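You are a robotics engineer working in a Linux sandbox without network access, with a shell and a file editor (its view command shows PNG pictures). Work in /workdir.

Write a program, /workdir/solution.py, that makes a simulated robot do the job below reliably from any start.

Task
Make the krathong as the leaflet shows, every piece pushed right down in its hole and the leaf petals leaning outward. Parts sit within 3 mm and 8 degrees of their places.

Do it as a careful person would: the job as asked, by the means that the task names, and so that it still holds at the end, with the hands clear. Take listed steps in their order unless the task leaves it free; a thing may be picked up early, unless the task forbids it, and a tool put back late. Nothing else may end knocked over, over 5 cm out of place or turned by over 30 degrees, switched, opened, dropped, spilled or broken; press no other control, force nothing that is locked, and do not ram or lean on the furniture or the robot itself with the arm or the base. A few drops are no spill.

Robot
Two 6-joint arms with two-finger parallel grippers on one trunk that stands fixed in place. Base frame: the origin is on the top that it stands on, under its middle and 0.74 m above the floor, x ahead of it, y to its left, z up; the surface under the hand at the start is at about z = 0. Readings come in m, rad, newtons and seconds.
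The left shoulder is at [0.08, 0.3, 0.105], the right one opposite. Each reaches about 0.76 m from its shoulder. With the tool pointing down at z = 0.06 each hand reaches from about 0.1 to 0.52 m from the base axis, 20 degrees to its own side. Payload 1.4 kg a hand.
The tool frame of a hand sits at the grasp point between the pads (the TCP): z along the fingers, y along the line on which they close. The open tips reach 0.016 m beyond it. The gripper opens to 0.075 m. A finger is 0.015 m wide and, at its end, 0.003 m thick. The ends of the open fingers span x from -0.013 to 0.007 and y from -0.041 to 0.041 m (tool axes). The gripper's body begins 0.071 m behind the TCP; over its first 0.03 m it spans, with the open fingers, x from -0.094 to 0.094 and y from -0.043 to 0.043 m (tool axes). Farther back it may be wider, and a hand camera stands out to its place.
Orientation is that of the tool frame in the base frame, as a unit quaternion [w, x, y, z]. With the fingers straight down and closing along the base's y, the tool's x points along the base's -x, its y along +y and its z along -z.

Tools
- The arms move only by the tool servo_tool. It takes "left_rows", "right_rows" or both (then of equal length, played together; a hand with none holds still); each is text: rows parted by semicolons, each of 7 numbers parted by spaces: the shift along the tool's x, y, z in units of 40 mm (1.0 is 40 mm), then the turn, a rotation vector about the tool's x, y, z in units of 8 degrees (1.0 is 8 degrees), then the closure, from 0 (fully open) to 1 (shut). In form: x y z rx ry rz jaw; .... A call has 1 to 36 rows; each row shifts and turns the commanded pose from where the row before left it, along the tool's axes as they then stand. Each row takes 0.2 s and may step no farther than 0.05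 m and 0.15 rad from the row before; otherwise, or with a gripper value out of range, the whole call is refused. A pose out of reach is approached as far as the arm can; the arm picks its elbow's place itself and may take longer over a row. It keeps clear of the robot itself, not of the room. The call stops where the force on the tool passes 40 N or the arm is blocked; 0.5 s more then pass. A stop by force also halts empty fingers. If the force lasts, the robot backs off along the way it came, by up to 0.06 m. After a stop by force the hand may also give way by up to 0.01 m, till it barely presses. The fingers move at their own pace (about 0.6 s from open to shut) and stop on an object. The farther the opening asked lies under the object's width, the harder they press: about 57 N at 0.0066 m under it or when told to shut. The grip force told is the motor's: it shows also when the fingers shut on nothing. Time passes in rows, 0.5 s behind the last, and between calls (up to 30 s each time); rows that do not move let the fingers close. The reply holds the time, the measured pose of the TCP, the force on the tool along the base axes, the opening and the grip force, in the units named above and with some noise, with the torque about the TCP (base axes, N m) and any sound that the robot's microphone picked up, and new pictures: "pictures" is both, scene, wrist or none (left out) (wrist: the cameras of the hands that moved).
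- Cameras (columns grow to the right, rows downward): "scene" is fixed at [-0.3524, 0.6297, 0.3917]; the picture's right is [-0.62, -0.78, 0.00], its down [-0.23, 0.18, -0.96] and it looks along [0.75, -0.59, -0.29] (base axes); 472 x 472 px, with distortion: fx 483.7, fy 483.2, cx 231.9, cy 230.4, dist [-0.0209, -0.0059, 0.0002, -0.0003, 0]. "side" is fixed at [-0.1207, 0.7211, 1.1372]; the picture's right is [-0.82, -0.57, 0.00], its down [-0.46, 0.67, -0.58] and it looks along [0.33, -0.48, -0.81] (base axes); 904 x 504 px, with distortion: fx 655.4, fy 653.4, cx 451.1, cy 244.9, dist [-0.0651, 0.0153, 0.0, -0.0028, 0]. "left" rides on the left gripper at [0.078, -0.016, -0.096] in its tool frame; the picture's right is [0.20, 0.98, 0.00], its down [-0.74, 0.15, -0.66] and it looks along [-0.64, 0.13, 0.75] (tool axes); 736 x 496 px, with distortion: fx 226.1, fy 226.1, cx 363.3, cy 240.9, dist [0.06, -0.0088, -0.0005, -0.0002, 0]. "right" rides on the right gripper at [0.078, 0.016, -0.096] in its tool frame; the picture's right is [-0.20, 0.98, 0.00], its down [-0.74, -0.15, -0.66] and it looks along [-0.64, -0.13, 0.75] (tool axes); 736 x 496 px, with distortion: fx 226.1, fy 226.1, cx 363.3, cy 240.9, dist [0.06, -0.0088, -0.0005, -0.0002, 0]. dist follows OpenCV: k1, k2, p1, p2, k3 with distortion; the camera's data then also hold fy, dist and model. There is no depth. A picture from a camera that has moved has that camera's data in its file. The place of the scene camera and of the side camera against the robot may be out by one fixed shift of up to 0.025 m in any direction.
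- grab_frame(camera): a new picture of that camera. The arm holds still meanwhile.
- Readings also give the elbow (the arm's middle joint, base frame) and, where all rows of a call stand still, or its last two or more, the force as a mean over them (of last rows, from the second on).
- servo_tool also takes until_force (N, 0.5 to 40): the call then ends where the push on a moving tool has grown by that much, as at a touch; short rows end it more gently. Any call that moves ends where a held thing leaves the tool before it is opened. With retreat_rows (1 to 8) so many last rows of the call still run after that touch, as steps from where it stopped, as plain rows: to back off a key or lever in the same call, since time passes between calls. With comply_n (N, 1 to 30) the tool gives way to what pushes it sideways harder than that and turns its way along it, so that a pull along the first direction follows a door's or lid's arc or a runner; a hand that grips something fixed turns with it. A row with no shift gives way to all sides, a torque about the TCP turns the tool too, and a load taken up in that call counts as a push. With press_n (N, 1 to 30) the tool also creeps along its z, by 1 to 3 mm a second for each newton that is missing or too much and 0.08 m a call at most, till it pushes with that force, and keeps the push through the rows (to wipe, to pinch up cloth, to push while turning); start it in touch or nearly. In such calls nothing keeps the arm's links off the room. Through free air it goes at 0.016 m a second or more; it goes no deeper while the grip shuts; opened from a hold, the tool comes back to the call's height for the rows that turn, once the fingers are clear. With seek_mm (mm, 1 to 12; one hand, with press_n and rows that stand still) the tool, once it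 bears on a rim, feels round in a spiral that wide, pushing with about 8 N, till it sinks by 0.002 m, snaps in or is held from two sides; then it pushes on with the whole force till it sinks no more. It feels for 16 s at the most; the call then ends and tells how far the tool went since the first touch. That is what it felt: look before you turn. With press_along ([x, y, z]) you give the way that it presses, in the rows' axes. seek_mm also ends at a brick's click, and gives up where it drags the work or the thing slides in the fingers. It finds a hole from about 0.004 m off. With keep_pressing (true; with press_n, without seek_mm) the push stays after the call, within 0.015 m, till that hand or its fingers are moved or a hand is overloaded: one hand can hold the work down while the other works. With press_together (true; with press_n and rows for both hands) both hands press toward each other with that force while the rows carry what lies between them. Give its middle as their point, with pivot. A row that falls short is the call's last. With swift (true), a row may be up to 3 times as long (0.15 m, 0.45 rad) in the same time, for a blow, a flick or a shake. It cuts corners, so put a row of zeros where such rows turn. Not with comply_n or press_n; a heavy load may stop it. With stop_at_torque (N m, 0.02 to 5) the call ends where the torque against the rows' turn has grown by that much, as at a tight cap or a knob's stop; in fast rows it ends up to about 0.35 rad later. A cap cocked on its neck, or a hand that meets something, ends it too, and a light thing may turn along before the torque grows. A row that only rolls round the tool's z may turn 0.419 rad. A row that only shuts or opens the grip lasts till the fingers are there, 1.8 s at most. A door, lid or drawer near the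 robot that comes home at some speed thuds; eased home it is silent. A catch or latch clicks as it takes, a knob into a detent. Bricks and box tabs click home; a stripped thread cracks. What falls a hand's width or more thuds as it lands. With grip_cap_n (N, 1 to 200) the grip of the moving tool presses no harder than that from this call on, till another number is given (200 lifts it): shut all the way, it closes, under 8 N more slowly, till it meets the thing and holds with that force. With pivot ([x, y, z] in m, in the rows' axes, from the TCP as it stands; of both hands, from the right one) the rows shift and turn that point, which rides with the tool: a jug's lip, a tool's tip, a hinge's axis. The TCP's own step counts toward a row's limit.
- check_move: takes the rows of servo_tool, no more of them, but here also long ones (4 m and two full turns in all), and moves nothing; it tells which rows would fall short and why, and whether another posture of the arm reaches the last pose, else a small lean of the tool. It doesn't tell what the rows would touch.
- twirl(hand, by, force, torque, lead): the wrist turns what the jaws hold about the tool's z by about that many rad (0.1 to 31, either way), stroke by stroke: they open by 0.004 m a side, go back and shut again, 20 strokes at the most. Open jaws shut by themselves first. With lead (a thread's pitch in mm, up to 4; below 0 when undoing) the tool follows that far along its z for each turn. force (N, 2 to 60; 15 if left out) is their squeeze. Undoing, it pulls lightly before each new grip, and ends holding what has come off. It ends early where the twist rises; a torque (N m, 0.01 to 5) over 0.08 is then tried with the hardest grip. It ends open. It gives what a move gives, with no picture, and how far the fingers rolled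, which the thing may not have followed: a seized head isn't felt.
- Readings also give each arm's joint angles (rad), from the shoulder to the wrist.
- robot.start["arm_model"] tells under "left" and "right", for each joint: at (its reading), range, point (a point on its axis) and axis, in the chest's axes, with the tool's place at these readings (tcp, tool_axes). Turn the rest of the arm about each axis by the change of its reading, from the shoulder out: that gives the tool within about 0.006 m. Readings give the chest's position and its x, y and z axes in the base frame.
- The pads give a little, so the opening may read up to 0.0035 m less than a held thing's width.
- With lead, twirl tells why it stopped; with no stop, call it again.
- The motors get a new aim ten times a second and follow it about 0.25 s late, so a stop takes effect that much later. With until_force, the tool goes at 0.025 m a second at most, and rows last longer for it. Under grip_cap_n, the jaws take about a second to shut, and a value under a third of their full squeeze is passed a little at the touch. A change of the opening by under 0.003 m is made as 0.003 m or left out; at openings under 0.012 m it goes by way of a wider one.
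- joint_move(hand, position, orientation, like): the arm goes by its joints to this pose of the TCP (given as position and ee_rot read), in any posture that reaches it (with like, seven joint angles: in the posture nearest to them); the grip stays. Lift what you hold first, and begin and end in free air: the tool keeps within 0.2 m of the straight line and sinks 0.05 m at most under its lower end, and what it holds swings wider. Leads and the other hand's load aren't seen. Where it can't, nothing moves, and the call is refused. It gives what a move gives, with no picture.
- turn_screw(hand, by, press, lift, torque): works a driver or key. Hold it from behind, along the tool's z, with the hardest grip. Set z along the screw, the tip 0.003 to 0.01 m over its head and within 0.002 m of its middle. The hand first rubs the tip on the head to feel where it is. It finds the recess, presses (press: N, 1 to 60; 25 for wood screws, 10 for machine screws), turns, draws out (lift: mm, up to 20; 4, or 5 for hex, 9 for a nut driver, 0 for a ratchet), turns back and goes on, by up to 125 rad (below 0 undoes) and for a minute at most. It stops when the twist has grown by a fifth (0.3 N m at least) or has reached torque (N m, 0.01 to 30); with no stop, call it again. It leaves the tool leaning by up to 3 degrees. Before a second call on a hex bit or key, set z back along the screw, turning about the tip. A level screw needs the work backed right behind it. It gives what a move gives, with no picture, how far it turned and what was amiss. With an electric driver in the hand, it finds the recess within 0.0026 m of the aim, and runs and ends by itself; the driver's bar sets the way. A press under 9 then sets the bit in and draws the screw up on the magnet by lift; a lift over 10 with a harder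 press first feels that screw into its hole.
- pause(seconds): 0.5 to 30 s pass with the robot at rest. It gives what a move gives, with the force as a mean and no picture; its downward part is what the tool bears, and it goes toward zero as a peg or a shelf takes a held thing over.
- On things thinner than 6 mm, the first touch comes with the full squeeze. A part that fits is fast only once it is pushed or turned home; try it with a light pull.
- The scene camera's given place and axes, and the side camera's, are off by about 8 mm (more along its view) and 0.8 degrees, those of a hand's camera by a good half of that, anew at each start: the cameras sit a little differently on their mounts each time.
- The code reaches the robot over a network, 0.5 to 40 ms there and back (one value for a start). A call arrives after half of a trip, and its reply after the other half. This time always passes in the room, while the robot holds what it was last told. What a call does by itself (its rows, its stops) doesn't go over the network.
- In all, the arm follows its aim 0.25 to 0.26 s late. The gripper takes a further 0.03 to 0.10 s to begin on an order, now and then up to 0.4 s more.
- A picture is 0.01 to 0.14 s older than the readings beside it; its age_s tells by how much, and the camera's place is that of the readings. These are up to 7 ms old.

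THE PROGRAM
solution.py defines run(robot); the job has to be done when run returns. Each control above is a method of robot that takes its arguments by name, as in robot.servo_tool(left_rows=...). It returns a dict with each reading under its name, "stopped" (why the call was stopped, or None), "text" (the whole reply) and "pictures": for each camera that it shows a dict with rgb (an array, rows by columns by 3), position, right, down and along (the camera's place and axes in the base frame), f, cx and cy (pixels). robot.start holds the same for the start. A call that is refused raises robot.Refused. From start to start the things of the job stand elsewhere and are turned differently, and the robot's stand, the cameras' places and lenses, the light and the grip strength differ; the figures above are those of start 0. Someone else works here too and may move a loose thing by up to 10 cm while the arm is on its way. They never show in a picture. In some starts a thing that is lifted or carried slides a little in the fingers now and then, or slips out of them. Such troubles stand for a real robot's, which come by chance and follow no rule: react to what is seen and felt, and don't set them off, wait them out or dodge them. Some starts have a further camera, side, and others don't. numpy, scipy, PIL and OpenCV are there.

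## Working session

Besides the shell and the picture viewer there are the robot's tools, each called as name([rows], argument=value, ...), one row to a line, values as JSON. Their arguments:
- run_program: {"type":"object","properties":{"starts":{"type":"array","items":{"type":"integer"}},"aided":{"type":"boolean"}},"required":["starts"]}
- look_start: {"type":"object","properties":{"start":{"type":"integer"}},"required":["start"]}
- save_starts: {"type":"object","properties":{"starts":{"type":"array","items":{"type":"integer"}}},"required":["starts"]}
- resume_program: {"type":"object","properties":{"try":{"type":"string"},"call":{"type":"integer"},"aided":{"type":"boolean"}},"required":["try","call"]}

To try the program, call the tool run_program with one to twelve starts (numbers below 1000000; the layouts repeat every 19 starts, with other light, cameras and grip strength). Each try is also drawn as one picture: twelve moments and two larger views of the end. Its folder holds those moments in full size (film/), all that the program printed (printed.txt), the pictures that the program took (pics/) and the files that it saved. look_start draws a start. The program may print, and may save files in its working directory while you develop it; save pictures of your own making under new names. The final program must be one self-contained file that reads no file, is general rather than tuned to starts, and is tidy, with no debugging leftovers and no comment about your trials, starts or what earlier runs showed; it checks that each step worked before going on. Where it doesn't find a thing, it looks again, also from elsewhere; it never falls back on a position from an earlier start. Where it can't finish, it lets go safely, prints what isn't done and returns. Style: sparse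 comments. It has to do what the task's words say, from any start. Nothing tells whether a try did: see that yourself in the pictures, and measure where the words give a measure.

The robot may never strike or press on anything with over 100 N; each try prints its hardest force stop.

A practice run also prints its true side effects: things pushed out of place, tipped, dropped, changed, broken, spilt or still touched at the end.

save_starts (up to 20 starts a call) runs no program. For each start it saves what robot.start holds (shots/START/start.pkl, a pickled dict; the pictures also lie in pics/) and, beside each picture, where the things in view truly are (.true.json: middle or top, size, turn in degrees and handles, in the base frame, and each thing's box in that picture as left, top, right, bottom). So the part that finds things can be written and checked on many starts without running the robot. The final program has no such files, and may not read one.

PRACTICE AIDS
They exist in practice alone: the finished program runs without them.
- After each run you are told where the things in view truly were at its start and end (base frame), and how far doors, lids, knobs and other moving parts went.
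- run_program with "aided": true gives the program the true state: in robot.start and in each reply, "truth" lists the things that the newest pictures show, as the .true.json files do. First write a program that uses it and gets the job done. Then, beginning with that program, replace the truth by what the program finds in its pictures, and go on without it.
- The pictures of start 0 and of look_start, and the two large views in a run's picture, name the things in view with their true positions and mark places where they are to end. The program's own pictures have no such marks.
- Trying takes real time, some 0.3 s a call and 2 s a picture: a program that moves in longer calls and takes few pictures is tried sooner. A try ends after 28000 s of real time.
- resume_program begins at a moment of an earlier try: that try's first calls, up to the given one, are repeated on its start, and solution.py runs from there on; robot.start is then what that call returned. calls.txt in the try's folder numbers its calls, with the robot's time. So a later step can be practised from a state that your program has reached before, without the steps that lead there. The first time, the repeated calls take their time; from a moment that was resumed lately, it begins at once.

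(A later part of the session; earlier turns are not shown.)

```bash
cd /workdir; cat prog/e_see.py prog/g_scout.py
```

```text
# ---------------------------------------------------------------- finding the base, and the arms' own errors

def level_grid(centre, half, step):
    ticks = np.arange(-half, half, step)
    return centre + ticks[:, None, None] * EX + ticks[:, None] * EY


def dark_spots(view, centre, half, step=0.6 * MM):
    """Places and areas of the dark spots that have a pale, even rim."""
    grid = level_grid(centre, half, step)
    grey = view.colour(view.pixel(grid))[..., :2].mean(-1)
    ground = cv2.morphologyEx(cv2.GaussianBlur(grey, (0, 0), 1.6), cv2.MORPH_CLOSE, np.ones((27, 27)))
    labels = ndimage.label(grey < 0.68 * ground)[0]
    spots = []
    for k, (rows, columns) in enumerate(ndimage.find_objects(labels), 1):
        around = np.s_[max(rows.start - 6, 0):rows.stop + 6, max(columns.start - 6, 0):columns.stop + 6]
        spot = np.uint8(labels[around] == k)
        area = spot.sum() * step ** 2
        if 4e-6 < area < 260e-6:
            rim = cv2.dilate(spot, np.ones((9, 9))) > cv2.dilate(spot, np.ones((5, 5)))
            rim = grey[around][rim]
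            if len(rim) and np.percentile(rim, 5) > max(0.65 * np.median(rim), 25):
                spots.append([*grid[around][spot > 0].mean(0), area])
    return np.array(spots).reshape(-1, 4)


def locate_base(view, guess, half):
    """The base's pose as this picture alone shows it, turned like the guess; None if it isn't in sight."""
    holes = np.array([T[:3, 3] for _, T in HOLES])
    areas = np.array([ConvexHull(MOUTHS[kind][:, :2]).volume for kind, _ in HOLES])
    spots = dark_spots(view, guess[:3, 3], half)
    turns = turn(EZ, heading(guess[:, 0]) + DEG * np.arange(-60, 60, 2))
    best = 6.0, None, None
    for centre in spots[spots[:, 3] > 50e-6, :3]:
        near = spots[norm(spots[:, :3] - centre) < 0.12]
        for scale in np.arange(0.8, 1.3, 0.03) if len(near) > 8 else ():
            miss = norm(centre + scale * (holes @ turns.swapaxes(1, 2))[:, :, None] - near[:, :3])
            miss += np.abs(np.log(near[:, 3] / scale ** 2 / areas[:, None])) > 0.9
            score = np.exp(-(miss.min(2) / (5 * MM)) ** 2).sum(1)
            k = np.argmax(score)
            if score[k] > best[0]:
                best = score[k], pose(turns[k], centre), (near[miss[k].argmin(1), :3], miss[k].min(1) < 8 * MM)
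    if best[1] is None:
        return None
    T, (found, paired) = best[1:]
    uv = view.pixel(found[paired])
    x = optimize.least_squares(lambda x: (view.pixel(apply(T @ twist(x), holes[paired])) - uv).ravel(), np.zeros(6),
                               loss='soft_l1', f_scale=0.5, x_scale=np.repeat([0.01, 0.05], 3)).x
    return T @ twist(x)


def locate_rack(views, side):
    """The rack on this side: the pale oblong of its board first, then its edges and holes."""
    step = 4 * MM
    grid = level_grid([0.33, 0.3 * SIDE[side], BOARD[2]], 0.38, step)
    P, votes, count = grid.reshape(-1, 3), 0, 0
    for view in views:
        red, green, blue = view.colour(view.pixel(P)).T + 1
        seen = view.sees(P) & (green < 1.04 * red) & (norm(P - view.eye()) < 0.55)
        votes, count = votes + seen * np.tanh((green / red - 0.82) / 0.04), count + seen
    pale = np.float32(votes / (count + 1)).reshape(grid.shape[:2])
    pale[grid[..., 1] * SIDE[side] < -0.02] = 0
    best = -np.inf, None
    for R in turn(EZ, DEG * np.arange(-20, 21, 2)):
        beyond = (np.abs(level_grid(0, 0.24, step) @ R)[..., :2] - BOARD[:2]).max(-1)
        score = cv2.filter2D(pale, -1, np.where(beyond < 0, 0.3 + (beyond > -0.02), -1.0 * (beyond < 0.02)))
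        if score.max() > best[0]:
            best = score.max(), pose(R, P[score.argmax()] * [1, 1, 0])
    rack = Holder(rack_shape(side), rack_holes(side), best[1], ((0.01, 0.01, 0.001), (0.001, 0.001, 0.05)))
    matches = fit(views, [rack], reaches=(7, 4, 3, 2), fixed=[view.node for view in views])
    return rack if agreement(matches, rack, within=2)[0] > 0.2 else None


def sighting(view, landmark, T, others=()):
    """The landmark's pose in the camera's frame, fitted from T on, with its covariance; None if it fits badly."""
    thing = Thing(landmark.shape, T, (8 * MM, 3 * DEG))
    share, count = agreement(fit([view], [thing], others, (5, 3, 2, 1.5), [view.node]), thing)
    if share < 0.55 or count < 50:
        return None
    return SimpleNamespace(view=view, landmark=landmark, T=inv(view.camera()) @ thing.T, cover=thing.node.cover)


def adjoint(T):
    R = T[:3, :3]
    return np.block([[R, np.cross(T[:3, 3], R.T).T], [np.zeros((3, 3)), R]])


def calibrate(arms, sightings):
    """Finds the arms' errors, and the places of the landmarks on the table, that explain the sightings."""
    landmarks = list({s.landmark: None for s in sightings})
    play = np.diag(np.repeat([0.6 * MM, 0.15 * DEG], 3) ** 2)
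    whiten = []
    for s in sightings:
        A = adjoint(inv(s.view.mount @ s.T))
        whiten.append(np.linalg.inv(np.linalg.cholesky(s.cover + A @ play @ A.T)))
    whiten, seen = np.array(whiten), np.array([s.T for s in sightings])
    q, which = np.array([s.view.q for s in sightings]), [landmarks.index(s.landmark) for s in sightings]
    starts = np.array([landmark.T for landmark in landmarks])
    n = len(arms) * len(ERROR_SPREAD)

    def unpack(x):
        moves = x[n:].reshape(-1, 3)
        return (x[:n].reshape(len(arms), -1) * ERROR_SPREAD,
                starts @ pose(turn(EZ, 0.1 * moves[:, 2]), 0.02 * moves * [1, 1, 0]))

    def misses(x):
        errors, places = unpack(x)
        cameras = np.zeros(seen.shape)
        for arm, error in zip(arms, errors):
            own = np.array([s.view.arm is arm for s in sightings])
            cameras[own] = arm.tool(q, error)[own] @ arm.mount(error)
        miss = (whiten @ untwist(inv(cameras @ seen) @ places[which])[..., None])[..., 0]
        return np.r_[(miss / (1 + (miss ** 2).sum(1, keepdims=True) / 20) ** 0.25).ravel(), x[:n], 0.2 * x[n:]]

    start = np.r_[np.ravel([arm.error / ERROR_SPREAD for arm in arms]), np.zeros(3 * len(landmarks))]
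    errors, places = unpack(optimize.least_squares(misses, start, max_nfev=12).x)
    for arm, error in zip(arms, errors):
        arm.error = error
    for landmark, T in zip(landmarks, places):
        landmark.node = Node(T)


def meet(eye_a, ray_a, eye_b, ray_b):
    """Where two rays pass nearest to each other, and by what angle they miss."""
    d, c = eye_b - eye_a, (ray_a * ray_b).sum(-1)
    u, v = (ray_a * d).sum(-1), (ray_b * d).sum(-1)
    s, t = (u - c * v) / (1 - c * c + 1e-9), (c * u - v) / (1 - c * c + 1e-9)
    a, b = eye_a + s[:, None] * ray_a, eye_b + t[:, None] * ray_b
    return (a + b) / 2, np.where((s > 0.05) & (t > 0.05) & (c < 0.99), norm(a - b) / np.abs(s + t), 1)


def feature_points(views):
    """Places of the details ahead that two pictures have in common."""
    sift, found, points = cv2.SIFT_create(2500, contrastThreshold=0.012), [], [np.zeros((0, 3))]
    for view in views:
        keys, codes = sift.detectAndCompute(cv2.cvtColor(view.rgb, cv2.COLOR_RGB2GRAY), None)
        rays = view.ray([key.pt for key in keys])
        k = view.sees(view.eye() + 0.3 * rays) & (rays[:, 0] > 0.1)
        if k.any():
            found.append((view.eye(), rays[k], unit(np.sqrt(codes[k])).astype(np.float32)))
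    for (eye_a, rays_a, codes_a), (eye_b, rays_b, codes_b) in itertools.combinations(found, 2):
        alike = codes_a @ codes_b.T
        a = np.flatnonzero(alike.argmax(0)[alike.argmax(1)] == np.arange(len(alike)))
        b = alike.argmax(1)[a]
        P, miss = meet(eye_a, rays_a[a], eye_b, rays_b[b])
        points.append(P[(miss < 0.004) & (alike[a, b] > 0.88)])
    return np.vstack(points)


def locate_leaflet(views):
    """The leaflet and the room behind it: a steep plane full of details that faces the robot."""
    P = feature_points(views)
    P = P[(np.abs(P - [0.6, 0, 0.2]) < [0.22, 0.6, 0.17]).all(1)]
    if len(P) < 60:
        return None
    a, b, c = P[RNG.integers(len(P), size=(3, 4000))]
    normals = unit(np.cross(b - a, c - a))
    normals *= -np.sign(normals[:, :1])
    counts = [(np.abs((P - p) @ n) < 5 * MM).sum() * (n[0] < -0.6 and 0 < n[2] < 0.7) for p, n in zip(a, normals)]
    k = np.argmax(counts)
    P = P[np.abs((P - a[k]) @ normals[k]) < 6 * MM]
    if counts[k] < 50:
        return None
    normal = np.linalg.svd(P - P.mean(0), full_matrices=False)[2][2]
    T = pose(frame(normal * -np.sign(normal[0]), EZ), P.mean(0))
    P = apply(inv(T), P)
    P = P[cKDTree(P).query(P, 8)[0][:, -1] < 0.04]
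    low, high = P[:, 1].min() - 0.03, P[:, 1].max() + 0.03
    ground = -T[2, 3] / T[2, 0]
    return Thing(Shape([Solid(box((ground, low, -0.2), (ground + 0.34, high, 3 * MM)))]), T)


# ---------------------------------------------------------------- the map of the table

COUNTS = Counter(kind for kind, _ in HOLES)
HOLDER_PLAY = (2 * MM, 2 * MM, 0.3 * MM), (0.05 * DEG, 0.05 * DEG, 0.5 * DEG)


def post(y):
    return block((-0.5, y, 0), (0.3, 0.95, 1))


def lattice(low, high, step):
    return np.stack(np.meshgrid(*map(np.arange, low, high, np.broadcast_to(step, 3)), indexing='ij'), -1).reshape(-1, 3)


class Scout(Rig):
    """Looks the table over, and keeps a map of what is on it."""

    def __init__(self, robot):
        super().__init__(robot)
        self.base, self.racks, self.loose, self.seated = None, [], [], {}
        self.views, self.sightings = [], []
        # Where things may be before the cameras have shown them.
        self.backdrop = [post(0.47), block((0.47, -0.8, 0), (0.9, 0.7, 0.33))]
        self.unseen = [block((0.12, -0.8, 0), (0.7, 0.7, 0.15))]

    def holders(self):
        return [self.base] * bool(self.base) + self.racks

    def things(self, but=None):
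        return [thing for thing in self.holders() + list(self.seated.values()) + self.loose if thing is not but]

    def obstacles(self, but=None):
        return STAND + self.backdrop + self.unseen + self.things(but)

    def rise(self):
        for arm in self.arms:
            self.play(arm, arm.q - np.outer(np.linspace(0.05, 0.45, 6), np.eye(6)[1]))
        for arm in self.arms:
            self.travel(arm, PARK)

    def recalibrate(self):
        calibrate(self.arms, self.sightings)
        for view in self.views:
            view.renew()

    def balance(self, view, T):
        """Sets the camera's gains so that the base's top has its known colour."""
        P = apply(T, np.vstack([ring(r * MM, n=30) for r in range(12, 72, 5)]))
        view.arm.gains *= np.float32(BASE_COLOUR / np.median(view.colour(view.pixel(P[view.sees(P)])), 0))

    def study_base(self, arm, count=6):
        """Looks at the base from postures as unlike as can be, and learns the arm's errors from that."""
        postures = []
        for attempt in range(count + 8):
            guess = self.base.T if self.base else pose(p=(0.3, -0.02, BASE_TOP))
            q = self.viewpoints(arm, guess[:3, 3], (0.22, 0.32) if postures else (0.3, 0.35),
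                                (45 if postures else 62, 90))
            rim = apply(guess, ring(0.09 if postures else 0.17))
            worth = self.in_sight(arm, q, rim).mean(1) ** 3
            if postures:
                worth *= cdist(q, postures, w=[2, 2, 2, 1, 1, 0.4]).min(1)
            try:
                self.travel(arm, q[np.argmax(worth)])
            except Setback:
                continue
            view = self.look(arm)
            self.views.append(view)
            T = locate_base(view, guess, 0.15 if postures else 0.27)
            if T is None:
                continue
            base = self.base or Holder(base_shape(), HOLES, pose(turn(EZ, heading(T[:, 0])), [*T[:2, 3], BASE_TOP]))
            seen = sighting(view, base, T)
            if seen:
                if not postures:
                    self.balance(view, T)
                self.base = base
                postures.append(arm.q)
                self.sightings.append(seen)
                self.recalibrate()
            if len(postures) == count:
                return
        raise Setback('the base was not found')

    def survey(self, arm, points, count, distance, earlier=(), hiding=()):
        """Pictures that, with the earlier ones, show the points from several sides."""
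        def sharpness(rays):
            return np.minimum(distance[0] * 1.2 / norm(rays), 1) ** 1.5

        views = []
        for _ in range(count + 3):
            q = self.viewpoints(arm, points, distance, (35, 90)) if len(views) < count else []
            if not len(q):
                break
            eyes = (arm.tool(q) @ arm.mount())[:, :3, 3]
            rays = points - eyes[:, None]
            worth = self.in_sight(arm, q, points) * sharpness(rays)
            for thing in hiding:
                worth *= [~thing.crossed(eye, points) for eye in eyes]
            for view in [*earlier, *views]:
                old = points - view.eye()
                alike = np.exp(-(norm(unit(rays) - unit(old)) / 0.4) ** 2)
                worth *= 1 - view.sees(points) * sharpness(old) * (0.4 + 0.55 * alike)
            try:
                self.travel(arm, q[np.argmax(worth.sum(1))])
            except Setback:
                continue
            views.append(self.look(arm))
        return views

    def field(self, step, heights=(0.02, 0.021)):
        """Points over the table where pieces may be."""
        P = lattice((0.08, -0.72, heights[0]), (0.58, 0.66, heights[1]), step)
        for thing in self.backdrop[:3] if self.racks else ():
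            P = P[thing.distance(P * [1, 1, 0] + 5 * MM * EZ) > 0]
        return P[np.min([norm(P - foot(hand)) for hand in SIDE], 0) < 0.57]

    def sweep(self, arm, count, earlier=()):
        P = self.field(0.04)
        P = P[(P[:, 1] * SIDE[arm.hand] > -0.04) & (np.abs(norm(P - foot(arm.hand)) - 0.32) < 0.23)]
        views = self.survey(arm, P, count, (0.24, 0.34), earlier)
        self.travel(arm, PARK)
        return views

    def find_racks(self, views):
        racks = [locate_rack([view for view in views if view.arm is arm], arm.hand) for arm in self.arms]
        if None in racks:
            return False
        self.racks = racks
        edge = apply(racks[0].T, racks[0].shape.points)[:, 1].max()
        basket = block((BOARD[0] + 8 * MM, -0.25, 0), (0.45, BOARD[1], 0.15), racks[1].T)
        far = min(rack.T[0, 3] for rack in racks) + BOARD[0]
        self.backdrop = [post(edge + 0.12), basket, locate_leaflet(views) or block((far, -0.3, 0), (0.9, 0.4, 0.33))]
        return True

    def align(self, views, reaches=(5, 3, 2, 1.5)):
        """Fits the pictures' poses and the holders' to each other."""
        for holder in self.holders():
            holder.node.reset(holder.T, HOLDER_PLAY)
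        return fit(views, self.holders(), self.things(), reaches)

    def missing(self, kind):
        known = list(self.seated.values()) + [arm.held for arm in self.arms if arm.held] + self.loose
        return COUNTS[kind] - sum(piece.kind == kind and piece.sure for piece in known)

    def update(self, views, P):
        """Fits the map's pieces among the points to the pictures, and looks there for those that are missing."""
        tree = cKDTree(P)
        for piece in sorted(self.loose, key=lambda piece: -piece.quality):
            showing = best_views(views, piece.centre, 9, self.holders())
            if len(showing) > 1 and tree.query(piece.centre)[0] < 0.015:
                self.loose.remove(piece)
                piece = fitted(showing, piece.kind, piece.T, self.things(), piece.upright)
                self.loose += [piece] * piece.sure
        for kind in COUNTS:
            if self.missing(kind):
                self.loose += find_pieces(views, kind, self.missing(kind), P, self.things())
                doubtful = sorted((piece for piece in self.loose if piece.kind == kind and not piece.sure),
                                  key=lambda piece: -piece.quality)
                self.loose = [piece for piece in self.loose if piece not in doubtful[self.missing(kind):]]

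    def look_closer(self, spot, radius=0.06, count=4):
        """Takes new pictures of a place from near by, and maps it anew."""
        points = spot + ring(0.5 * radius, 0.01, 6)
        views = []
        for arm in sorted(self.arms, key=lambda arm: norm(foot(arm.hand) - spot)):
            if len(views) < 3:
                views += self.survey(arm, points, count, (0.1 + radius, 0.18 + radius), views, self.holders())
        if len(views) > 1:
            self.align(views)
            P = self.field((4 * MM, 4 * MM, 6 * MM), (4 * MM, 0.08))
            self.update(views, P[norm((P - spot)[:, :2]) < radius])

    def search(self, views):
        self.align(views, (8, 4, 2, 1.5))
        self.update(views, self.field((5 * MM, 5 * MM, 6 * MM), (4 * MM, 0.07)))
        self.unseen = []
        for piece in list(self.loose):
            if piece in self.loose and not piece.sure:
                self.look_closer(piece.centre)

    def look_around(self):
        self.rise()
        for arm in self.arms:
            self.study_base(arm)
            self.views += self.sweep(arm, 5)
        for _ in range(3):
            found = self.find_racks(self.views)
            for arm in self.arms:
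                self.views += self.sweep(arm, 4, self.views)
            if found:
                break
        else:
            raise Setback('the racks were not found')
        for _ in range(2):
            seen = (sighting(view, holder, holder.T) for view in self.views for holder in self.holders())
            self.sightings = [each for each in seen if each]
            self.recalibrate()
        self.find_racks(self.views)
        self.search(self.views)
```

```bash
cd /workdir; cat prog/h_plan.py
```

```text
# ---------------------------------------------------------------- ways to hold a piece

class Grip:
    """The part of a piece that is taken by its sides: their ends in y and z and its width in mm, and the force."""

    def __init__(self, start, end, width, force):
        self.width, self.force = width * MM, force
        self.wide, self.slack = max(self.width + 8 * MM, 18 * MM), max(self.width + 4 * MM, 14 * MM)
        self.line = along(MM * np.array([0, *start]), MM * np.array([0, *end]), 1.5 * MM)


GRIPS = {'petal': Grip((0.2, 2), (2.8, 26), 46.5, 3), 'marigold': Grip((0, 12), (0, 18), 36, 2),
         'amaranth': Grip((0, 11), (0, 17), 25, 1), 'candle': Grip((0, 44), (0, 56), 12.8, 20),
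         'incense': Grip((0, 66), (0, 80), 3.6, 20)}
PAD = np.array([-0.5 * MM, 0, FINGER[0, 0]])
HOVER, DEPTH, TIP = 40 * MM, 16.4 * MM, -16.4 * MM * EZ
# What it costs to upright a piece in the fingers, and to lay it down and take it again.
UPRIGHTING, DETOUR, HOPELESS = 1.5, 6.0, 7.0
# The farther a part of the hand is from its tips, the more room it wants.
MARGINS = np.minimum(0.06 * norm(hand_balls('left', 0)[:, :3] - PAD), 5 * MM)


def beyond(excess):
    """A cost that rises steeply past a limit."""
    return 3 * np.maximum(excess, 0) / MM


def crowding(room, weight=1.0):
    near = np.exp(-(room - MARGINS).clip(-5 * MM) / (2.5 * MM)).sum(-1)
    return weight * np.log1p(0.1 * near) + beyond(-(room - 0.3 * MARGINS).min(-1) - 0.7 * MM)


def strain(q, least=0.03):
    """The cost of joints near their limits, and of a stretched arm, which holds its aim badly."""
    stretch = np.exp((Q_LOW[2] - np.nan_to_num(q[..., 2]).clip(Q_LOW[2])) / 0.3)
    return 0.5 * np.exp(-(slack(q) - least).clip(0) / 0.08) + 60 * (least - slack(q)).clip(0) + 1.2 * stretch


def ball_gaps(balls, T, thing):
    P = apply(T, balls[..., :3])
    return thing.distance(P.reshape(-1, 3)).reshape(P.shape[:2]) - balls[..., 3]


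def in_pads(P):
    """How far points in the tool's frame lie inside the pads' outline."""
    x, z = P[..., 0], P[..., 2]
    back = np.interp(-z, -FINGER[:, 0], FINGER[:, 1])
    return np.min([FINGER[0, 0] - z, FINGER_FRONT - x, 0.8 * (x - back), z + 0.03], 0)


def grasp_cost(kind, G, width):
    """What speaks against tool poses G in the piece's frame, closing along its x from this opening."""
    grip, shape, back = GRIPS[kind], piece_shape(kind), inv(G)
    hold = np.min([np.sort(in_pads(apply(back, grip.line + s * grip.width / 2 * EX)))[:, -3:].mean(1) for s in (-1, 1)], 0)
    free = ball_gaps(hand_balls('left', width), G, shape).min(1)
    wider = shape.rows[np.abs(shape.rows[:, 0, 0]) > grip.width / 2 + MM, 0]
    foul = in_pads(apply(back, wider)).max(1, initial=-1.0)
    aside, askew = apply(back, grip.line.mean(0))[:, 1], 1 - G[:, 0, 1] ** 2
    return (1.2 * np.exp(-hold.clip(0) / (2.5 * MM)) + beyond(MM - hold) + 2 * np.exp(-free.clip(0) / (1.5 * MM))
            + beyond(MM - free) + 2 * np.exp(foul.clip(None, 0) / (1.5 * MM)) + beyond(foul + MM)
            + 9 * askew + (aside / (6 * MM)) ** 2)


@functools.lru_cache(None)
def grasps(kind):
    """Square grasps from all sides, each at the best place on the part, and their costs."""
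    grip = GRIPS[kind]
    depth, face, lean = map(np.ravel, np.meshgrid(MM * np.array([2.5, 5, 9]), (1, -1), DEG * np.arange(-180, 180, 7.5)))
    R = turn(EX, lean) @ frame(-EZ, face[:, None] * EY)
    G = pose(R, grip.line[:, None] - (R @ (PAD - depth[:, None] * EZ)[..., None])[..., 0])
    cost = np.array([grasp_cost(kind, each, grip.wide) for each in G])
    cost += (norm(grip.line - grip.line.mean(0))[:, None] / 0.025) ** 2
    G, cost = G[cost.argmin(0), np.arange(len(R))], cost.min(0)
    return G[cost < 3], cost[cost < 3]


def spins(kind):
    """Turns about a piece's axis that leave it the same."""
    return pose(turn(EZ, DEG * np.arange(0, 1 if kind == 'petal' else 180, 15)))


# How the pieces lie on a bare table: either face up.
RESTS = {kind: turn(EX, DEG * np.array(tilts)) for kind, tilts in (
    ('petal', (107, -78)), ('marigold', (57, -57)), ('amaranth', (69, -69)), ('candle', (90, -90)), ('incense', (90, -90)))}


def from_above(R, G):
    """Which grasps can be made on a piece that lies like this."""
    return G[:, :3, 2] @ R[2] < -0.66


def squared(kind, G):
    """Tool poses in the frame of a round piece, with that frame turned so that they close along its x."""
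    return G if kind == 'petal' else pose(turn(EZ, -heading(G[..., :3, 1]))) @ G


def aligned(kind, T):
    """A piece's pose in the tool's frame once the fingers have shut: in their middle and, but for a flower, square."""
    middle, x = GRIPS[kind].line.mean(0), T[:3, 0] * np.sign(T[1, 0])
    R = T[:3, :3] if kind in FLOWERS else turn(unit(np.cross(x, EY)), np.arccos(min(x[1], 1))) @ T[:3, :3]
    return pose(R, apply(T, middle) * [1, 0, 1] - R @ middle)


def lean(T):
    """The angle, about the line between the fingers, by which a held piece's axis points past the wrist."""
    return np.arctan2(T[..., 0, 2], -T[..., 2, 2])


def swung(kind, T, angle):
    """A held piece's pose once it has swung, about where it is pinched, to a lean that is less by this angle."""
    line = apply(T, GRIPS[kind].line)
    depth = in_pads(line)
    pinch = pose(p=line[depth > min(depth.max() - MM, 0)].mean(0))
    return pinch @ pose(turn(EY, angle)) @ inv(pinch) @ T


def walls(rack):
    """Frames on the upper edges of a rack's bars, their y pointing off the bar."""
    frames = []
    for solid in rack.shape.solids[1:]:
        half = solid.points.max(0) - solid.centre
        for s in (-1, 1):
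            spots = along(solid.centre + half * [s, -0.92, 1], solid.centre + half * [s, 0.92, 1], 18 * MM)
            frames += [*pose(frame(EZ, -s * EY), spots), pose(frame(EZ, s * EX), solid.centre + half * [0, s, 1])]
    return rack.T @ np.array(frames)


def at_wall(wall, T, tilt, side):
    """The tool's pose at which the tip of a piece, held at T, touches a wall while the piece leans off it."""
    tip = pose(frame(T[..., :3, 2] * [1, 0, 1], side * EY), apply(T, TIP))
    return wall @ pose(turn(EX, -tilt), MM * np.array([0, 1.5, -7])) @ inv(tip)


@functools.lru_cache(None)
def piece_balls(kind):
    balls = []
    for solid in piece_shape(kind).solids:
        P = lattice(solid.points.min(0), solid.points.max(0), MM)
        inside = -solid.distance(P)
        while (inside > 0).any():
            k = inside.argmax()
            balls.append([*P[k], inside[k] + MM])
            inside[norm(P - P[k]) < inside[k] + 6 * MM] = 0
    return np.array(balls)


def load_of(kind, T):
    balls = piece_balls(kind)
    return np.c_[apply(T, balls[:, :3]), balls[:, 3]]


class Planner(Scout):
    """Chooses grasps, holes, and places to lay a piece down for a better grasp."""

    def __init__(self, robot):
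        super().__init__(robot)
        self.failed = []

    def load(self, arm):
        return load_of(arm.held.kind, arm.held.node.T) if arm.held else None

    def free_holes(self, kind):
        return [k for k, (name, _) in enumerate(HOLES) if name == kind and k not in self.seated]

    def hole(self, k):
        return self.base.T @ HOLES[k][1]

    def in_hole(self, piece):
        tip = apply(piece.T, -14 * MM * EZ)[None]
        return piece.T[2, 2] > 0.9 and any(holder.distance(tip)[0] < -2 * MM for holder in self.holders())

    def rate(self, arm, T, width, things, rise=None, limit=HOPELESS):
        """What it costs to stand at these tool poses, to come and go along the fingers, and to rise so far."""
        shape, T = T.shape[:-2], T.reshape(-1, 4, 4)
        stands = [(T, 0.03, 1), (backed(T, 0.012), -0.02, 0.3), (backed(T, HOVER), -0.14, 0.3)]
        stands += [] if rise is None else [(shifted(T, rise), 0.01, 0.3)]
        cost, postures, width = np.zeros(len(T)), [], np.broadcast_to(width, len(T))
        for poses, least, weight in stands:
            postures.append(arm.joints(poses))
            cost += strain(postures[-1], least) * (0.4 + 0.6 * weight)
        for q, (_, _, weight) in zip(postures, stands):
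            k = cost < limit
            if k.any():
                cost[k] += crowding(self.room(arm, q[k].clip(Q_LOW, Q_HIGH), width[k], things, each=True), weight)
        for old in self.failed:
            far, wide = gap(T, old)
            cost += 1.5 * np.exp(-far / 0.03 - wide / 0.4)
        return np.where(cost < limit, cost, np.inf).reshape(shape)

    def rate_setting(self, arm, kind, G, k, limit=3.5):
        """The cost of setting a piece in a hole, for each of these grasps and each turn about its axis."""
        balls = load_of(kind, self.hole(k))
        cost = self.rate(arm, self.hole(k) @ spins(kind) @ G[:, None], GRIPS[kind].slack,
                         self.obstacles(self.seated.get(k)), (DEPTH + 12 * MM) * EZ, limit)
        covered = gaps(balls[:, :3], balls[:, 3], self.loose).min() < -MM
        blind = unit(apply(G, arm.mount()[:3, 3]) - TIP)[:, 2] > 0.75
        return cost + (2 * (1 + G[:, 2, 2]) + 0.4 * blind + DETOUR * covered)[:, None]

    def outlook(self, kind):
        """For each arm and square grasp, the cost of setting; and how much each free hole is needed for other pieces."""
        (G, cost), holes = grasps(kind), self.free_holes(kind)
        leans, faces = lean(inv(G)), G[:, 0, 1] > 0
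        uprighting = np.where((faces[:, None] == faces) & (np.abs(leans[:, None]) < 100 * DEG)
                              & (np.abs(leans - leans[:, None] / 2) < np.abs(leans[:, None]) / 2 + 10 * DEG),
                              UPRIGHTING + (leans[:, None] / (80 * DEG)) ** 4, np.inf)
        tables = {}
        for arm in self.arms:
            direct = np.transpose([self.rate_setting(arm, kind, G, k).min(1) + 0.5 * cost for k in holes])
            tables[arm] = np.minimum(direct, (uprighting[..., None] + direct).min(1))
        demand = np.zeros(len(holes))
        for piece in self.loose:
            if piece.kind == kind == 'petal':
                usable = from_above(piece.T[:3, :3], G)
                reaches = np.any([tables[arm][usable & (slack(arm.joints(piece.T @ G)) > 0.05)].min(0, initial=9) < DETOUR
                                  for arm in self.arms], 0)
                demand += reaches / max(reaches.sum(), 1)
        return SimpleNamespace(holes=holes, demand=2 * demand,
                               costs={arm: (table + 2 * demand).min(1) for arm, table in tables.items()})

    def onward(self, kind, arm, outlook):
        """What is still to pay once the arm has a piece, for each square grasp."""
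        awkward = np.min([grasps(kind)[0][:, :3, 2] @ R[2] for R in RESTS[kind]], 0) + 0.75
        return np.minimum(outlook.costs[arm], outlook.demand.min() + DETOUR + 6 * awkward.clip(0))

    def plan_pick(self, piece, arm, outlook, rounds, near=None):
        """The best way for this arm to take the piece: square grasps first, then small changes to them."""
        kind, others = piece.kind, self.obstacles(piece)
        grip, square, onward = GRIPS[kind], grasps(kind)[0], self.onward(kind, arm, outlook)
        rise = (DEPTH + 3 * MM) * piece.T[:3, 2] if self.in_hole(piece) else None
        weights = np.array([1, 1, 1, 20])

        def judge(T, width):
            cost = self.rate(arm, T, width, others, rise, 90)
            k = np.flatnonzero(np.isfinite(cost))
            G = squared(kind, inv(piece.T) @ T[k])
            cost[k] += grasp_cost(kind, G, width[k]) if len(k) else 0
            total = cost.copy()
            total[k] += onward[cdist((G * weights).reshape(-1, 16), (square * weights).reshape(-1, 16)).argmin(1)]
            return cost, total

        if near:
            T, width = (piece.T @ near.G)[None], np.array([near.width])
        else:
            skews = turn(EZ, DEG * np.array([0, -18, 18] * (kind == 'petal') or [0]))
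            turns = spins(kind) @ pose(p=grip.line.mean(0)) @ pose(skews) @ pose(p=-grip.line.mean(0))
            T = (piece.T @ turns[:, None] @ square).reshape(-1, 4, 4)
            T = T[T[:, 2, 2] < -0.3]
            width = np.full(len(T), grip.wide)
        cost, total = judge(T, width)
        for scale in np.geomspace(0.6 if near else 1.5, 0.25, rounds):
            best = np.argsort(total)[:24]
            k = np.repeat(best[np.isfinite(total[best])], 16)
            if not len(k):
                break
            moves = scale * RNG.normal(size=(len(k), 6)) * np.repeat([1.5 * MM, 7 * DEG], 3) * (RNG.random((len(k), 6)) < 0.6)
            moves[::16] = 0
            T = T[k] @ pose(p=PAD) @ twist(moves) @ pose(p=-PAD)
            width = (width[k] + moves[:, 1] * RNG.normal(0, 2, len(k))).clip(grip.slack, grip.wide + 8 * MM)
            cost, total = judge(T, width)
            keep = total.reshape(-1, 16).argmin(1) + np.arange(0, len(k), 16)
            T, width, cost, total = T[keep], width[keep], cost[keep], total[keep]
        k = total.argmin()
        lifted = load_of(kind, shifted(piece.T, 8 * MM * EZ))
        covered = gaps(lifted[:, :3], lifted[:, 3], [other for other in self.loose if other is not piece]).min() < -MM
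        ease = 0.7 * (kind == 'petal' and rise is not None)
        return SimpleNamespace(piece=piece, arm=arm, G=inv(piece.T) @ T[k], width=width[k], outlook=outlook, risk=cost[k],
                               onward=np.nan_to_num(total[k]) - cost[k], cost=total[k] + ease + 3 * covered + 3 * (not piece.sure))

    def choose(self, pieces, outlook):
        """The cheapest way to take one of these pieces; None if there is no safe one."""
        rough = [self.plan_pick(piece, arm, outlook, 0) for piece in pieces for arm in self.arms]
        best = None
        for plan in sorted((plan for plan in rough if np.isfinite(plan.cost)), key=lambda plan: plan.cost):
            if best and (plan.cost - 0.9 * plan.risk > best.cost or best.risk < 2.2):
                continue
            plan = self.plan_pick(plan.piece, plan.arm, outlook, 4 if plan.risk < 2 else 12)
            if plan.risk < HOPELESS and (not best or plan.cost < best.cost):
                best = plan
        return best

    def plan_setting(self, arm, outlook, T):
        """For each of these poses of the held piece in the fingers, the cost of the best hole, that hole, and the turn."""
        kind = arm.held.kind
        cost = np.stack([self.rate_setting(arm, kind, inv(T), k, 5.5) + demand
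                         for k, demand in zip(outlook.holes, outlook.demand)], 1)
        best = [np.unravel_index(each.argmin(), each.shape) for each in cost]
        return [SimpleNamespace(cost=each[n, m], hole=outlook.holes[n], spin=spins(kind)[m]) for each, (n, m) in zip(cost, best)]

    def plan_upright(self, arm, outlook):
        """Where and how far to swing the held piece in the fingers, by pushing its tip against a rack's bar."""
        kind, T, things = arm.held.kind, arm.held.node.T, self.obstacles()
        side, width, balls = np.sign(lean(T)), GRIPS[kind].slack, piece_balls(kind)
        swings = lean(T) - side * DEG * np.arange(-8, 50, 8)
        swings, tilts = swings[swings * side > 10 * DEG], DEG * np.arange(20, 65, 7)
        if not len(swings):
            return None
        ends = swung(kind, T, swings)
        places = np.vstack([walls(rack) for rack in self.racks])

        def judge(tool, T):
            cost = self.rate(arm, tool, width, things, 25 * MM * EZ)
            k = np.isfinite(cost)
            centres = apply((tool @ T)[k], balls[:, :3])
            cost[k] += beyond(3 * MM - gaps(centres, balls[:, 3], self.loose).min(1))
            return cost

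        first = judge(at_wall(places[:, None], T, tilts, side), T) + (tilts / (55 * DEG)) ** 4
        last = judge(at_wall(places[:, None], ends, 0, side), ends)
        setting = np.array([plan.cost for plan in self.plan_setting(arm, outlook, ends)])
        last += 0.6 * setting + 0.4 * ndimage.maximum_filter1d(setting, 3).clip(None, setting + 4)
        cost = 0.5 * first[:, :, None] + last[:, None] + 0.5 * np.abs(tilts[:, None] - np.abs(swings))
        n, m, k = np.unravel_index(cost.argmin(), cost.shape)
        return SimpleNamespace(cost=cost[n, m, k], wall=places[n], tilt=tilts[m], swing=swings[k]) if cost.min() < 12 else None

    def plan_rest(self, arm, outlook):
        """A tool pose at which to lay the held piece on a free part of the table, where it is best taken again."""
        kind, count, things = arm.held.kind, 12000, self.obstacles()
        shape, G = piece_shape(kind), grasps(kind)[0]
        spots = RNG.uniform((0.13, -0.5, 0.01), (0.52, 0.5, 0.01), (count, 3))
        free = np.min([thing.distance(spots) for thing in things], 0) - shape.hull.radius
        spots, free = spots[free > 0], free[free > 0]
        rests = turn(EZ, RNG.uniform(-np.pi, np.pi, len(spots))) @ RESTS[kind][RNG.integers(2, size=len(spots))]
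        errors = RNG.normal(0, 1, (len(spots), 3)) * RNG.random((len(spots), 1)) * DEG * np.array([22, 0, 14])

        def lying(R):
            heights = -(R[:, 2] @ shape.points.T).min(1, keepdims=True)
            return pose(R, (spots - R @ shape.hull.centre) * [1, 1, 0] + heights * EZ)

        T = shifted(lying(rests @ rot(errors)), MM * EZ) @ inv(arm.held.node.T)
        cost = (norm(errors) / (18 * DEG)) ** 2 + 3 * np.exp(-free / 0.02) + strain(arm.joints(T)) + 9 * (T[:, 2, 2] > -0.55)
        places, best = lying(rests), (np.inf, None)
        for k in np.argsort(cost + RNG.random(len(cost)))[:80]:
            total = cost[k] + self.rate(arm, T[k], GRIPS[kind].wide, things)
            if total < best[0]:
                usable = from_above(rests[k], G)
                again = [self.rate(each, places[k] @ G[usable], GRIPS[kind].wide, things)
                         + np.minimum(outlook.costs[each][usable], DETOUR) for each in self.arms]
                best = min(best, (total + min(np.min(again), 2 * DETOUR), T[k]), key=lambda option: option[0])
        return best[1]
```

```bash
cd /workdir; cat prog/i_work.py prog/j_job.py
```

```text
# ---------------------------------------------------------------- taking and setting pieces

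JAW_STIFFNESS = 5.3 / MM
STEADY = 0.4 * MM, 0.08 * DEG
CREEP, SLIP = (0.1 * MM, 0.3 * DEG), ((3 * MM, MM, 3 * MM), (5 * DEG, 10 * DEG, 5 * DEG))
# How a held piece may have moved: along its axis in mm, and about the line between the fingers in degrees.
SLIPS = [(0, 0), (4, 0), (-5, 0), (0, 12), (0, -12), (8, 0), (4, 20), (4, -20), (-10, 0), (0, 30), (0, -30), (0, 50), (0, -50)]


def off_place(kind, T):
    """How far, and by what angle, a piece is from its place, given its pose in the hole's frame."""
    return norm(T[:3, 3]), norm(rotvec(T)) if kind == 'petal' else np.arccos(min(T[2, 2], 1))


def in_place(kind, T):
    far, wide = off_place(kind, T)
    return far < 2.2 * MM and wide < 7.5 * DEG


def tip_doubt(piece):
    """By how much, and in which level direction, the place of a fitted piece's tip is least sure."""
    J = piece.T[:2, :3] @ np.hstack([np.eye(3), np.cross(np.eye(3), TIP).T])
    variances, ways = np.linalg.eigh(J @ piece.node.cover @ J.T)
    return np.sqrt(variances[1]), np.r_[ways[:, 1], 0]


class Worker(Planner):
    """Handles one piece at a time, and checks each step in the pictures."""

    def __init__(self, robot):
        super().__init__(robot)
        self.moved = None

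    def fix(self, arms, pieces, landmarks, reaches=(6, 3, 2, 1.5)):
        """Takes pictures, and fits the hands' poses and these pieces to them."""
        views = [self.look(arm) for arm in arms]
        for view in views:
            if view.arm.held:
                view.arm.held.node.parent = view.node
        for landmark in landmarks:
            landmark.node.reset(landmark.node.T, STEADY if isinstance(landmark, Holder) else (0.5 * MM, DEG))
        others = self.things() + [arm.held for arm in arms if arm.held]
        matches = fit(views, [*landmarks, *pieces], others, reaches)
        for holder in landmarks[:1]:
            share, count = agreement(matches, holder, ['dark', 'light'])
            if count > 40 and share < 0.2:
                self.moved = holder
                raise Setback('the base or a rack has been moved')
        for view in views:
            view.arm.drift = view.node.T @ inv(view.arm.tool()) @ view.arm.drift
        for piece in pieces:
            piece.quality = quality(matches, piece) - max(0.4 - tint_share(views, piece), 0) * (piece.kind != 'incense')
        return SimpleNamespace(views=views, matches=matches, others=others)

    def holders_near(self, spot):
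        ranked = sorted((holder.distance(spot[None])[0], k) for k, holder in enumerate(self.holders()))
        return [self.holders()[k] for far, k in ranked if far < 0.12]

    def on_base(self):
        return [self.base, *self.seated.values()]

    def withdraw(self, arm, far=HOVER):
        """Moves the hand out of a tight place by the clearest straight way."""
        T = arm.tool()
        mix = np.linspace(0, 1, 5)[:, None]
        ways = mix * EZ - (1 - mix) * T[:3, 2]
        ways = unit(np.vstack([ways, np.repeat(ways, 8, 0) + RNG.normal(0, 0.3, (40, 3))]))
        q = arm.joints(shifted(T, far * np.array([0.1, 0.25, 0.5, 1])[:, None, None] * ways).reshape(-1, 4, 4))
        other = self.other(arm)
        things = self.obstacles() + [Thing(gripper(other.width), other.tool())]
        things += [Thing(other.held.shape, other.tool() @ other.held.node.T)] if other.held else []
        room = self.room(arm, np.nan_to_num(q).clip(Q_LOW, Q_HIGH), arm.width, things, self.load(arm), True)
        cost = np.log1p(np.exp(-room.clip(-5 * MM) / (2 * MM)).sum(1)) + 10 * (-slack(q)).clip(0) + 9 * (slack(q) < -0.14)
        cost = cost.reshape(4, -1).sum(0) + 0.5 * (np.arange(len(ways)) > 4)
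        self.slide(arm, shifted(T, far * ways[np.argmin(cost)]), 5 * MM)

    def refit(self, arm, piece):
        """Looks at a loose piece from where the hand is."""
        piece.node.loosen(((2 * MM, 2 * MM, 0.4 * MM), (1.5 * DEG, 1.5 * DEG, 4 * DEG)))
        T = piece.T
        self.fix([arm], [piece], self.holders_near(T[:3, 3]))
        if piece.quality < SURE[piece.kind] - 0.17:
            piece.node.reset(T)
            piece.quality = 0
            raise Setback('the %s is not where it was' % piece.kind)

    def hold(self, arm, kind, T):
        """Notes a piece as held about like this."""
        arm.held = Piece(kind, T, ((2 * MM, 0.7 * MM, 2 * MM), (4 * DEG, 8 * DEG, 4 * DEG)))
        arm.held.shape = piece_shape(kind, 1.0 if kind in STICKS else round(np.clip(arm.width / GRIPS[kind].width, 0.7, 1), 2))
        arm.held.node.cover = np.linalg.inv(arm.held.node.info)

    def close(self, arm, piece):
        """Shuts the fingers on a piece; tells whether they have it."""
        kind, grip = piece.kind, GRIPS[piece.kind]
        T = aligned(kind, inv(squared(kind, inv(piece.T) @ arm.tool())))
        for _ in range(3):
            self.grip(arm, 0, grip_cap_n=grip.force)
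            arm.read(self.robot.pause(seconds=0.5))
            squeeze = arm.squeeze
            if kind not in STICKS:
                # An order this near to the jaws' own aim leaves them as they are, so they don't bite again.
                self.grip(arm, arm.width - arm.squeeze / JAW_STIFFNESS + 1.4 * MM)
            if arm.width < 0.55 * grip.width:
                return False
            if min(squeeze, arm.squeeze) > 0.7 or arm.width < 0.88 * grip.width:
                break
        self.hold(arm, kind, T)
        return True

    def release(self, arm):
        """Opens the fingers; the piece is noted where they had it."""
        piece = Piece(arm.held.kind, arm.tool() @ arm.held.node.T, (2 * MM, 4 * DEG))
        piece.quality, arm.held = 0, None
        self.loose.append(piece)
        self.grip(arm, GRIPS[piece.kind].slack, grip_cap_n=200)
        return piece

    def check_hold(self, arm, arms, landmarks=(), touched=False):
        """Finds how the piece sits in the fingers; it may have slid, or swung about the line between them."""
        piece = arm.held
        piece.node.loosen(CREEP)
        before = piece.node.T
        seen = self.fix(arms, [piece], landmarks)
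        found = [(evidence(seen.matches, piece) + 3, piece.node.T, piece.node.cover, piece.quality)]
        for slide, angle in SLIPS:
            if max(found, key=lambda each: each[0])[3] > SURE[piece.kind] + 0.08 and not (touched and len(found) < 3):
                break
            piece.node.reset(swung(piece.kind, before, angle * DEG) @ pose(p=slide * MM * EZ), SLIP)
            matches = fit(seen.views, [piece], seen.others, (8, 5, 3, 2, 1.5), [view.node for view in seen.views])
            found.append((evidence(matches, piece) - abs(angle) / 15, piece.node.T, piece.node.cover,
                          quality(matches, piece)))
        _, piece.node.T, piece.node.cover, piece.quality = max(found, key=lambda each: each[0])
        pinched = in_pads(apply(piece.node.T, GRIPS[piece.kind].line)).max() > -2 * MM
        blind = piece.quality < SURE[piece.kind] - 0.17
        if arm.width < 0.55 * GRIPS[piece.kind].width or arm.squeeze < 0.6 and (blind or not pinched):
            self.release(arm)
            raise Setback('the %s has left the fingers' % piece.kind)
        return seen

    def pick(self, plan):
        arm, piece, kind = plan.arm, plan.piece, plan.piece.kind
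        arm.asked = plan.width
        self.travel(arm, arm.joints(backed(piece.T @ plan.G, HOVER)), make_way=True)
        self.refit(arm, piece)
        plan = self.plan_pick(piece, arm, plan.outlook, 4, plan)
        if plan.risk > HOPELESS + 1:
            raise Setback('no room for the fingers')
        arm.asked, T = plan.width, piece.T @ plan.G
        centre = apply(piece.T, GRIPS[kind].line.mean(0))
        self.settle(arm, backed(T, 14 * MM), MM, PAD)
        self.refit(arm, piece)
        T = shifted(T, apply(piece.T, GRIPS[kind].line.mean(0)) - centre)
        self.failed.append(T)
        tips = apply(T, PAD + np.outer([-0.5, 0.5], EY) * (plan.width + 3 * MM))
        low = clearance(tips - MM * EZ, self.holders()).min() < 1.5 * MM
        self.settle(arm, backed(T, 4 * MM), MM, PAD, 0.7)
        self.slide(arm, shifted(T, -MM * low * EZ), 3 * MM, 0.6)
        standing = self.in_hole(piece)
        if not self.close(arm, piece):
            self.grip(arm, plan.width, grip_cap_n=200)
            piece.quality = 0
            raise Setback('the fingers missed the %s' % kind)
        self.loose.remove(piece)
        if standing:
            self.slide(arm, shifted(T, (DEPTH + 5 * MM) * piece.T[:3, 2]), 3 * MM)
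        self.withdraw(arm, 15 * MM if standing else 30 * MM)
        self.check_hold(arm, [arm])
        self.failed.pop()

    def upright(self, arm, plan):
        """Swings the piece in the light grip, by pushing its tip against the side of a rack's bar."""
        kind, wall = arm.held.kind, plan.wall
        side = np.sign(lean(arm.held.node.T))
        goal = lean(arm.held.node.T) - plan.swing

        def stand(part, off=0.0, up=0.0):
            T = swung(kind, arm.held.node.T, part * (lean(arm.held.node.T) - goal))
            return shifted(at_wall(wall, T, (1 - part) * plan.tilt, side), off * wall[:3, 1] + up * EZ)

        self.travel(arm, arm.joints(stand(0, 8 * MM, 25 * MM)), make_way=True)
        self.check_hold(arm, [arm], self.holders_near(wall[:3, 3]))
        self.settle(arm, stand(0, 5 * MM), MM, apply(arm.held.node.T, TIP))
        path = arm.joints(shifted(stand(np.linspace(0, 1, int(abs(plan.swing) / (4 * DEG)) + 4)), arm.lead))
        if slack(path).min() < -0.1:
            raise Setback('out of reach')
        self.play(arm, path.clip(Q_LOW, Q_HIGH))
        self.slide(arm, stand(1), shake=0.5)
        away = stand(1, 5 * MM, 25 * MM)
        self.hold(arm, kind, swung(kind, arm.held.node.T, lean(arm.held.node.T) - goal))
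        self.slide(arm, away, 4 * MM)
        self.check_hold(arm, [arm], touched=True)

    def lay_down(self, arm, outlook):
        T = self.plan_rest(arm, outlook)
        if T is None:
            raise Setback('no place to lay the %s down' % arm.held.kind)
        self.travel(arm, arm.joints(backed(T, HOVER)), make_way=True)
        self.settle(arm, shifted(T, 4 * MM * EZ), 1.5 * MM)
        self.slide(arm, T, 2 * MM)
        self.grip(arm, GRIPS[self.release(arm).kind].wide)
        self.withdraw(arm)

    def watch(self, arm, T, hole, unsure):
        """Takes the other hand's camera to where it sees the hole and the piece over it, across the unsure direction."""
        helper, piece = self.other(arm), arm.held
        stands = arm.joints(np.array([T, shifted(T, 30 * MM * EZ), backed(T, HOVER)])).clip(Q_LOW, Q_HIGH)
        points = apply(hole, np.vstack([MOUTHS[piece.kind][::2], along(3 * MM * EZ, 35 * MM * EZ, 4 * MM)]))
        helper.asked = OPEN
        q = self.viewpoints(helper, hole[:3, 3] + 0.02 * EZ, (0.13, 0.26), (12, 65), 900,
                            [self.as_obstacle(arm, each, GRIPS[piece.kind].wide) for each in stands])
        if not len(q):
            return
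        eyes = (helper.tool(q) @ helper.mount())[:, :3, 3]
        seen = self.in_sight(helper, q, points, 40)
        hiding = [*arm.blockers(), *self.seated.values()]
        hiding += [Thing(piece.shape.solids[-1], arm.tool() @ piece.node.T)] * (piece.kind in FLOWERS)
        for eye, row in zip(eyes, seen):
            for thing in hiding:
                row &= ~thing.crossed(eye, points, MM)
        rays = hole[:3, 3] - eyes
        worth = (seen.mean(1) + 0.05) * (0.15 + np.abs(np.cross(unit(rays), unsure)[:, 2])) / norm(rays)
        for k in np.argsort(-worth)[:4]:
            path = self.route(helper, q[k], self.obstacles() + [self.as_obstacle(arm)])
            if path is not None:
                helper.drift, helper.lead = np.eye(4), np.zeros(3)
                self.play(helper, [*path, q[k], q[k]])
                return

    def locate(self, arm, T, hole):
        """Looks from new sides till the place of the held piece's tip is sure."""
        for _ in range(3):
            self.watch(arm, T, hole, tip_doubt(arm.held)[1])
            self.check_hold(arm, self.arms, self.on_base())
            if tip_doubt(arm.held)[0] < 0.25 * MM and arm.held.quality > 0.5:
                break

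    def set_in(self, arm, k, spin):
        """Feels the held piece's tip into a hole, takes it right down and lets go."""
        piece, kind = arm.held, arm.held.kind

        def goal(height):
            return shifted(self.hole(k) @ spin @ inv(piece.node.T), np.multiply.outer(height, EZ))

        def tip():
            return apply(inv(self.hole(k)) @ piece.T, TIP)

        def lowest():
            heights = MM * np.array([-2, 0, 3, 6])
            room = np.isfinite(self.rate(arm, goal(heights), GRIPS[kind].slack, self.obstacles(), DEPTH * EZ, HOPELESS + 2))
            if not room.any():
                raise Setback('the %s has turned in the fingers' % kind)
            return heights[room.argmax()]

        self.travel(arm, arm.joints(goal(DEPTH + 12 * MM)), make_way=True)
        self.check_hold(arm, [arm], self.on_base())
        for attempt in range(8):
            if attempt % 2 == 0:
                self.locate(arm, goal(0), self.hole(k))
            for _ in range(3):
                low = lowest()
                self.settle(arm, goal(DEPTH + 5 * MM), 0.5 * MM, apply(piece.node.T, TIP))
                read = apply(arm.tool() @ piece.node.T, TIP)
                self.check_hold(arm, self.arms, self.on_base())
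                if norm(apply(piece.T, TIP) - read) < 1.5 * MM:
                    break
            aside = RNG.normal(0, 0.15 * MM * min(attempt, 4), 3) * [1, 1, 0]
            self.slide(arm, shifted(goal(DEPTH + MM * np.array([4, -5])), aside), 0.5 * MM, 0.5)
            self.check_hold(arm, self.arms, self.on_base(), True)
            if tip()[2] < -2.5 * MM and norm(tip()[:2]) < 2.5 * MM:
                break
            self.slide(arm, shifted(arm.tool(), 10 * MM * EZ), 3 * MM)
            self.check_hold(arm, self.arms, self.on_base(), True)
        else:
            raise Setback('the %s did not go in' % kind)
        self.slide(arm, goal(low), 0.9 * MM, 0.4)
        self.check_hold(arm, self.arms, self.on_base(), True)
        piece = self.release(arm)
        self.withdraw(arm)
        piece.node.reset(self.hole(k) @ spin, (3 * MM, 4 * DEG))
        self.fix(self.arms, [piece], self.on_base())

    def carry_on(self, arm):
        """Sets the held piece, uprighting it first where that helps; else lays it down for a better grasp."""
        outlook = self.outlook(arm.held.kind)
        for attempt in range(4):
            plan = self.plan_setting(arm, outlook, arm.held.node.T[None])[0]
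            swing = attempt < 3 and plan.cost > outlook.demand.min() + 2.5 and self.plan_upright(arm, outlook)
            if not swing or swing.cost + UPRIGHTING > plan.cost:
                break
            self.upright(arm, swing)
        if np.isfinite(plan.cost):
            self.set_in(arm, plan.hole, plan.spin)
        else:
            self.lay_down(arm, outlook)


# ---------------------------------------------------------------- the job

class Job(Worker):
    """Works through the leaflet, and looks again whenever the map is in doubt."""

    def count_seated(self):
        for piece in list(self.loose):
            for k in self.free_holes(piece.kind):
                if piece.quality > SURE[piece.kind] - 0.1 and in_place(piece.kind, inv(self.hole(k)) @ piece.T):
                    self.loose.remove(piece)
                    piece.node, piece.quality = Node(inv(self.base.T) @ piece.T, parent=self.base.node), 1.0
                    self.seated[k] = piece
        self.base.shape = base_shape(tuple(sorted(self.seated)))

    def look_again(self, count):
        """Maps the table anew."""
        for arm in self.arms:
            self.travel(arm, PARK)
        views = [view for arm in self.arms for view in self.sweep(arm, count)]
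        if self.moved is self.base:
            view = self.survey(self.left, apply(self.base.T, ring(0.1)), 1, (0.28, 0.34))[0]
            T = locate_base(view, self.base.T, 0.22)
            if T is None:
                raise Setback('the base was not found')
            yaw = heading(self.base.T[:, 0]) + wrap(heading(T[:, 0]) - heading(self.base.T[:, 0]), 2 * np.pi / 3)
            self.base.node.reset(pose(turn(EZ, yaw), [*T[:2, 3], BASE_TOP]))
        elif self.moved:
            backdrop = self.backdrop
            if not self.find_racks(views):
                raise Setback('the racks were not found')
            self.backdrop = backdrop
        self.moved = None
        self.search(views)

    def clear_doubts(self, kind):
        if self.moved:
            self.look_again(7)
        for piece in [piece for piece in self.loose if not piece.sure and piece.kind == kind]:
            for radius in (0.06, 0.13):
                if self.missing(kind):
                    self.look_closer(piece.centre, radius)
        if self.missing(kind) and not any(piece.kind == kind and piece.sure for piece in self.loose):
            self.look_again(7)
        self.count_seated()

    def work_on(self, kind):
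        for arm in self.arms:
            if arm.held:
                return self.carry_on(arm)
        self.clear_doubts(kind)
        if self.free_holes(kind):
            plan = self.choose([piece for piece in self.loose if piece.kind == kind], self.outlook(kind))
            if not plan:
                raise Setback('no %s can be taken' % kind)
            self.pick(plan)

    def back_off(self):
        for arm in self.arms:
            if self.room(arm, arm.q[None], arm.width, self.obstacles(), self.load(arm))[0] < 6 * MM:
                with contextlib.suppress(Setback):
                    self.withdraw(arm, 30 * MM)

    def make(self):
        self.look_around()
        self.set_all()

    def set_all(self):
        for kind in COUNTS:
            setbacks = 0
            for _ in range(8 * COUNTS[kind] + 10):
                if not self.free_holes(kind) or setbacks > 8:
                    break
                done = len(self.seated)
                try:
                    self.work_on(kind)
                except Setback as why:
                    self.note_setback(why)
                    setbacks += 1
                    self.back_off()
                self.count_seated()
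                setbacks *= len(self.seated) == done
        for arm in self.arms:
            self.travel(arm, PARK)

    def note_setback(self, why):
        print(why)
```

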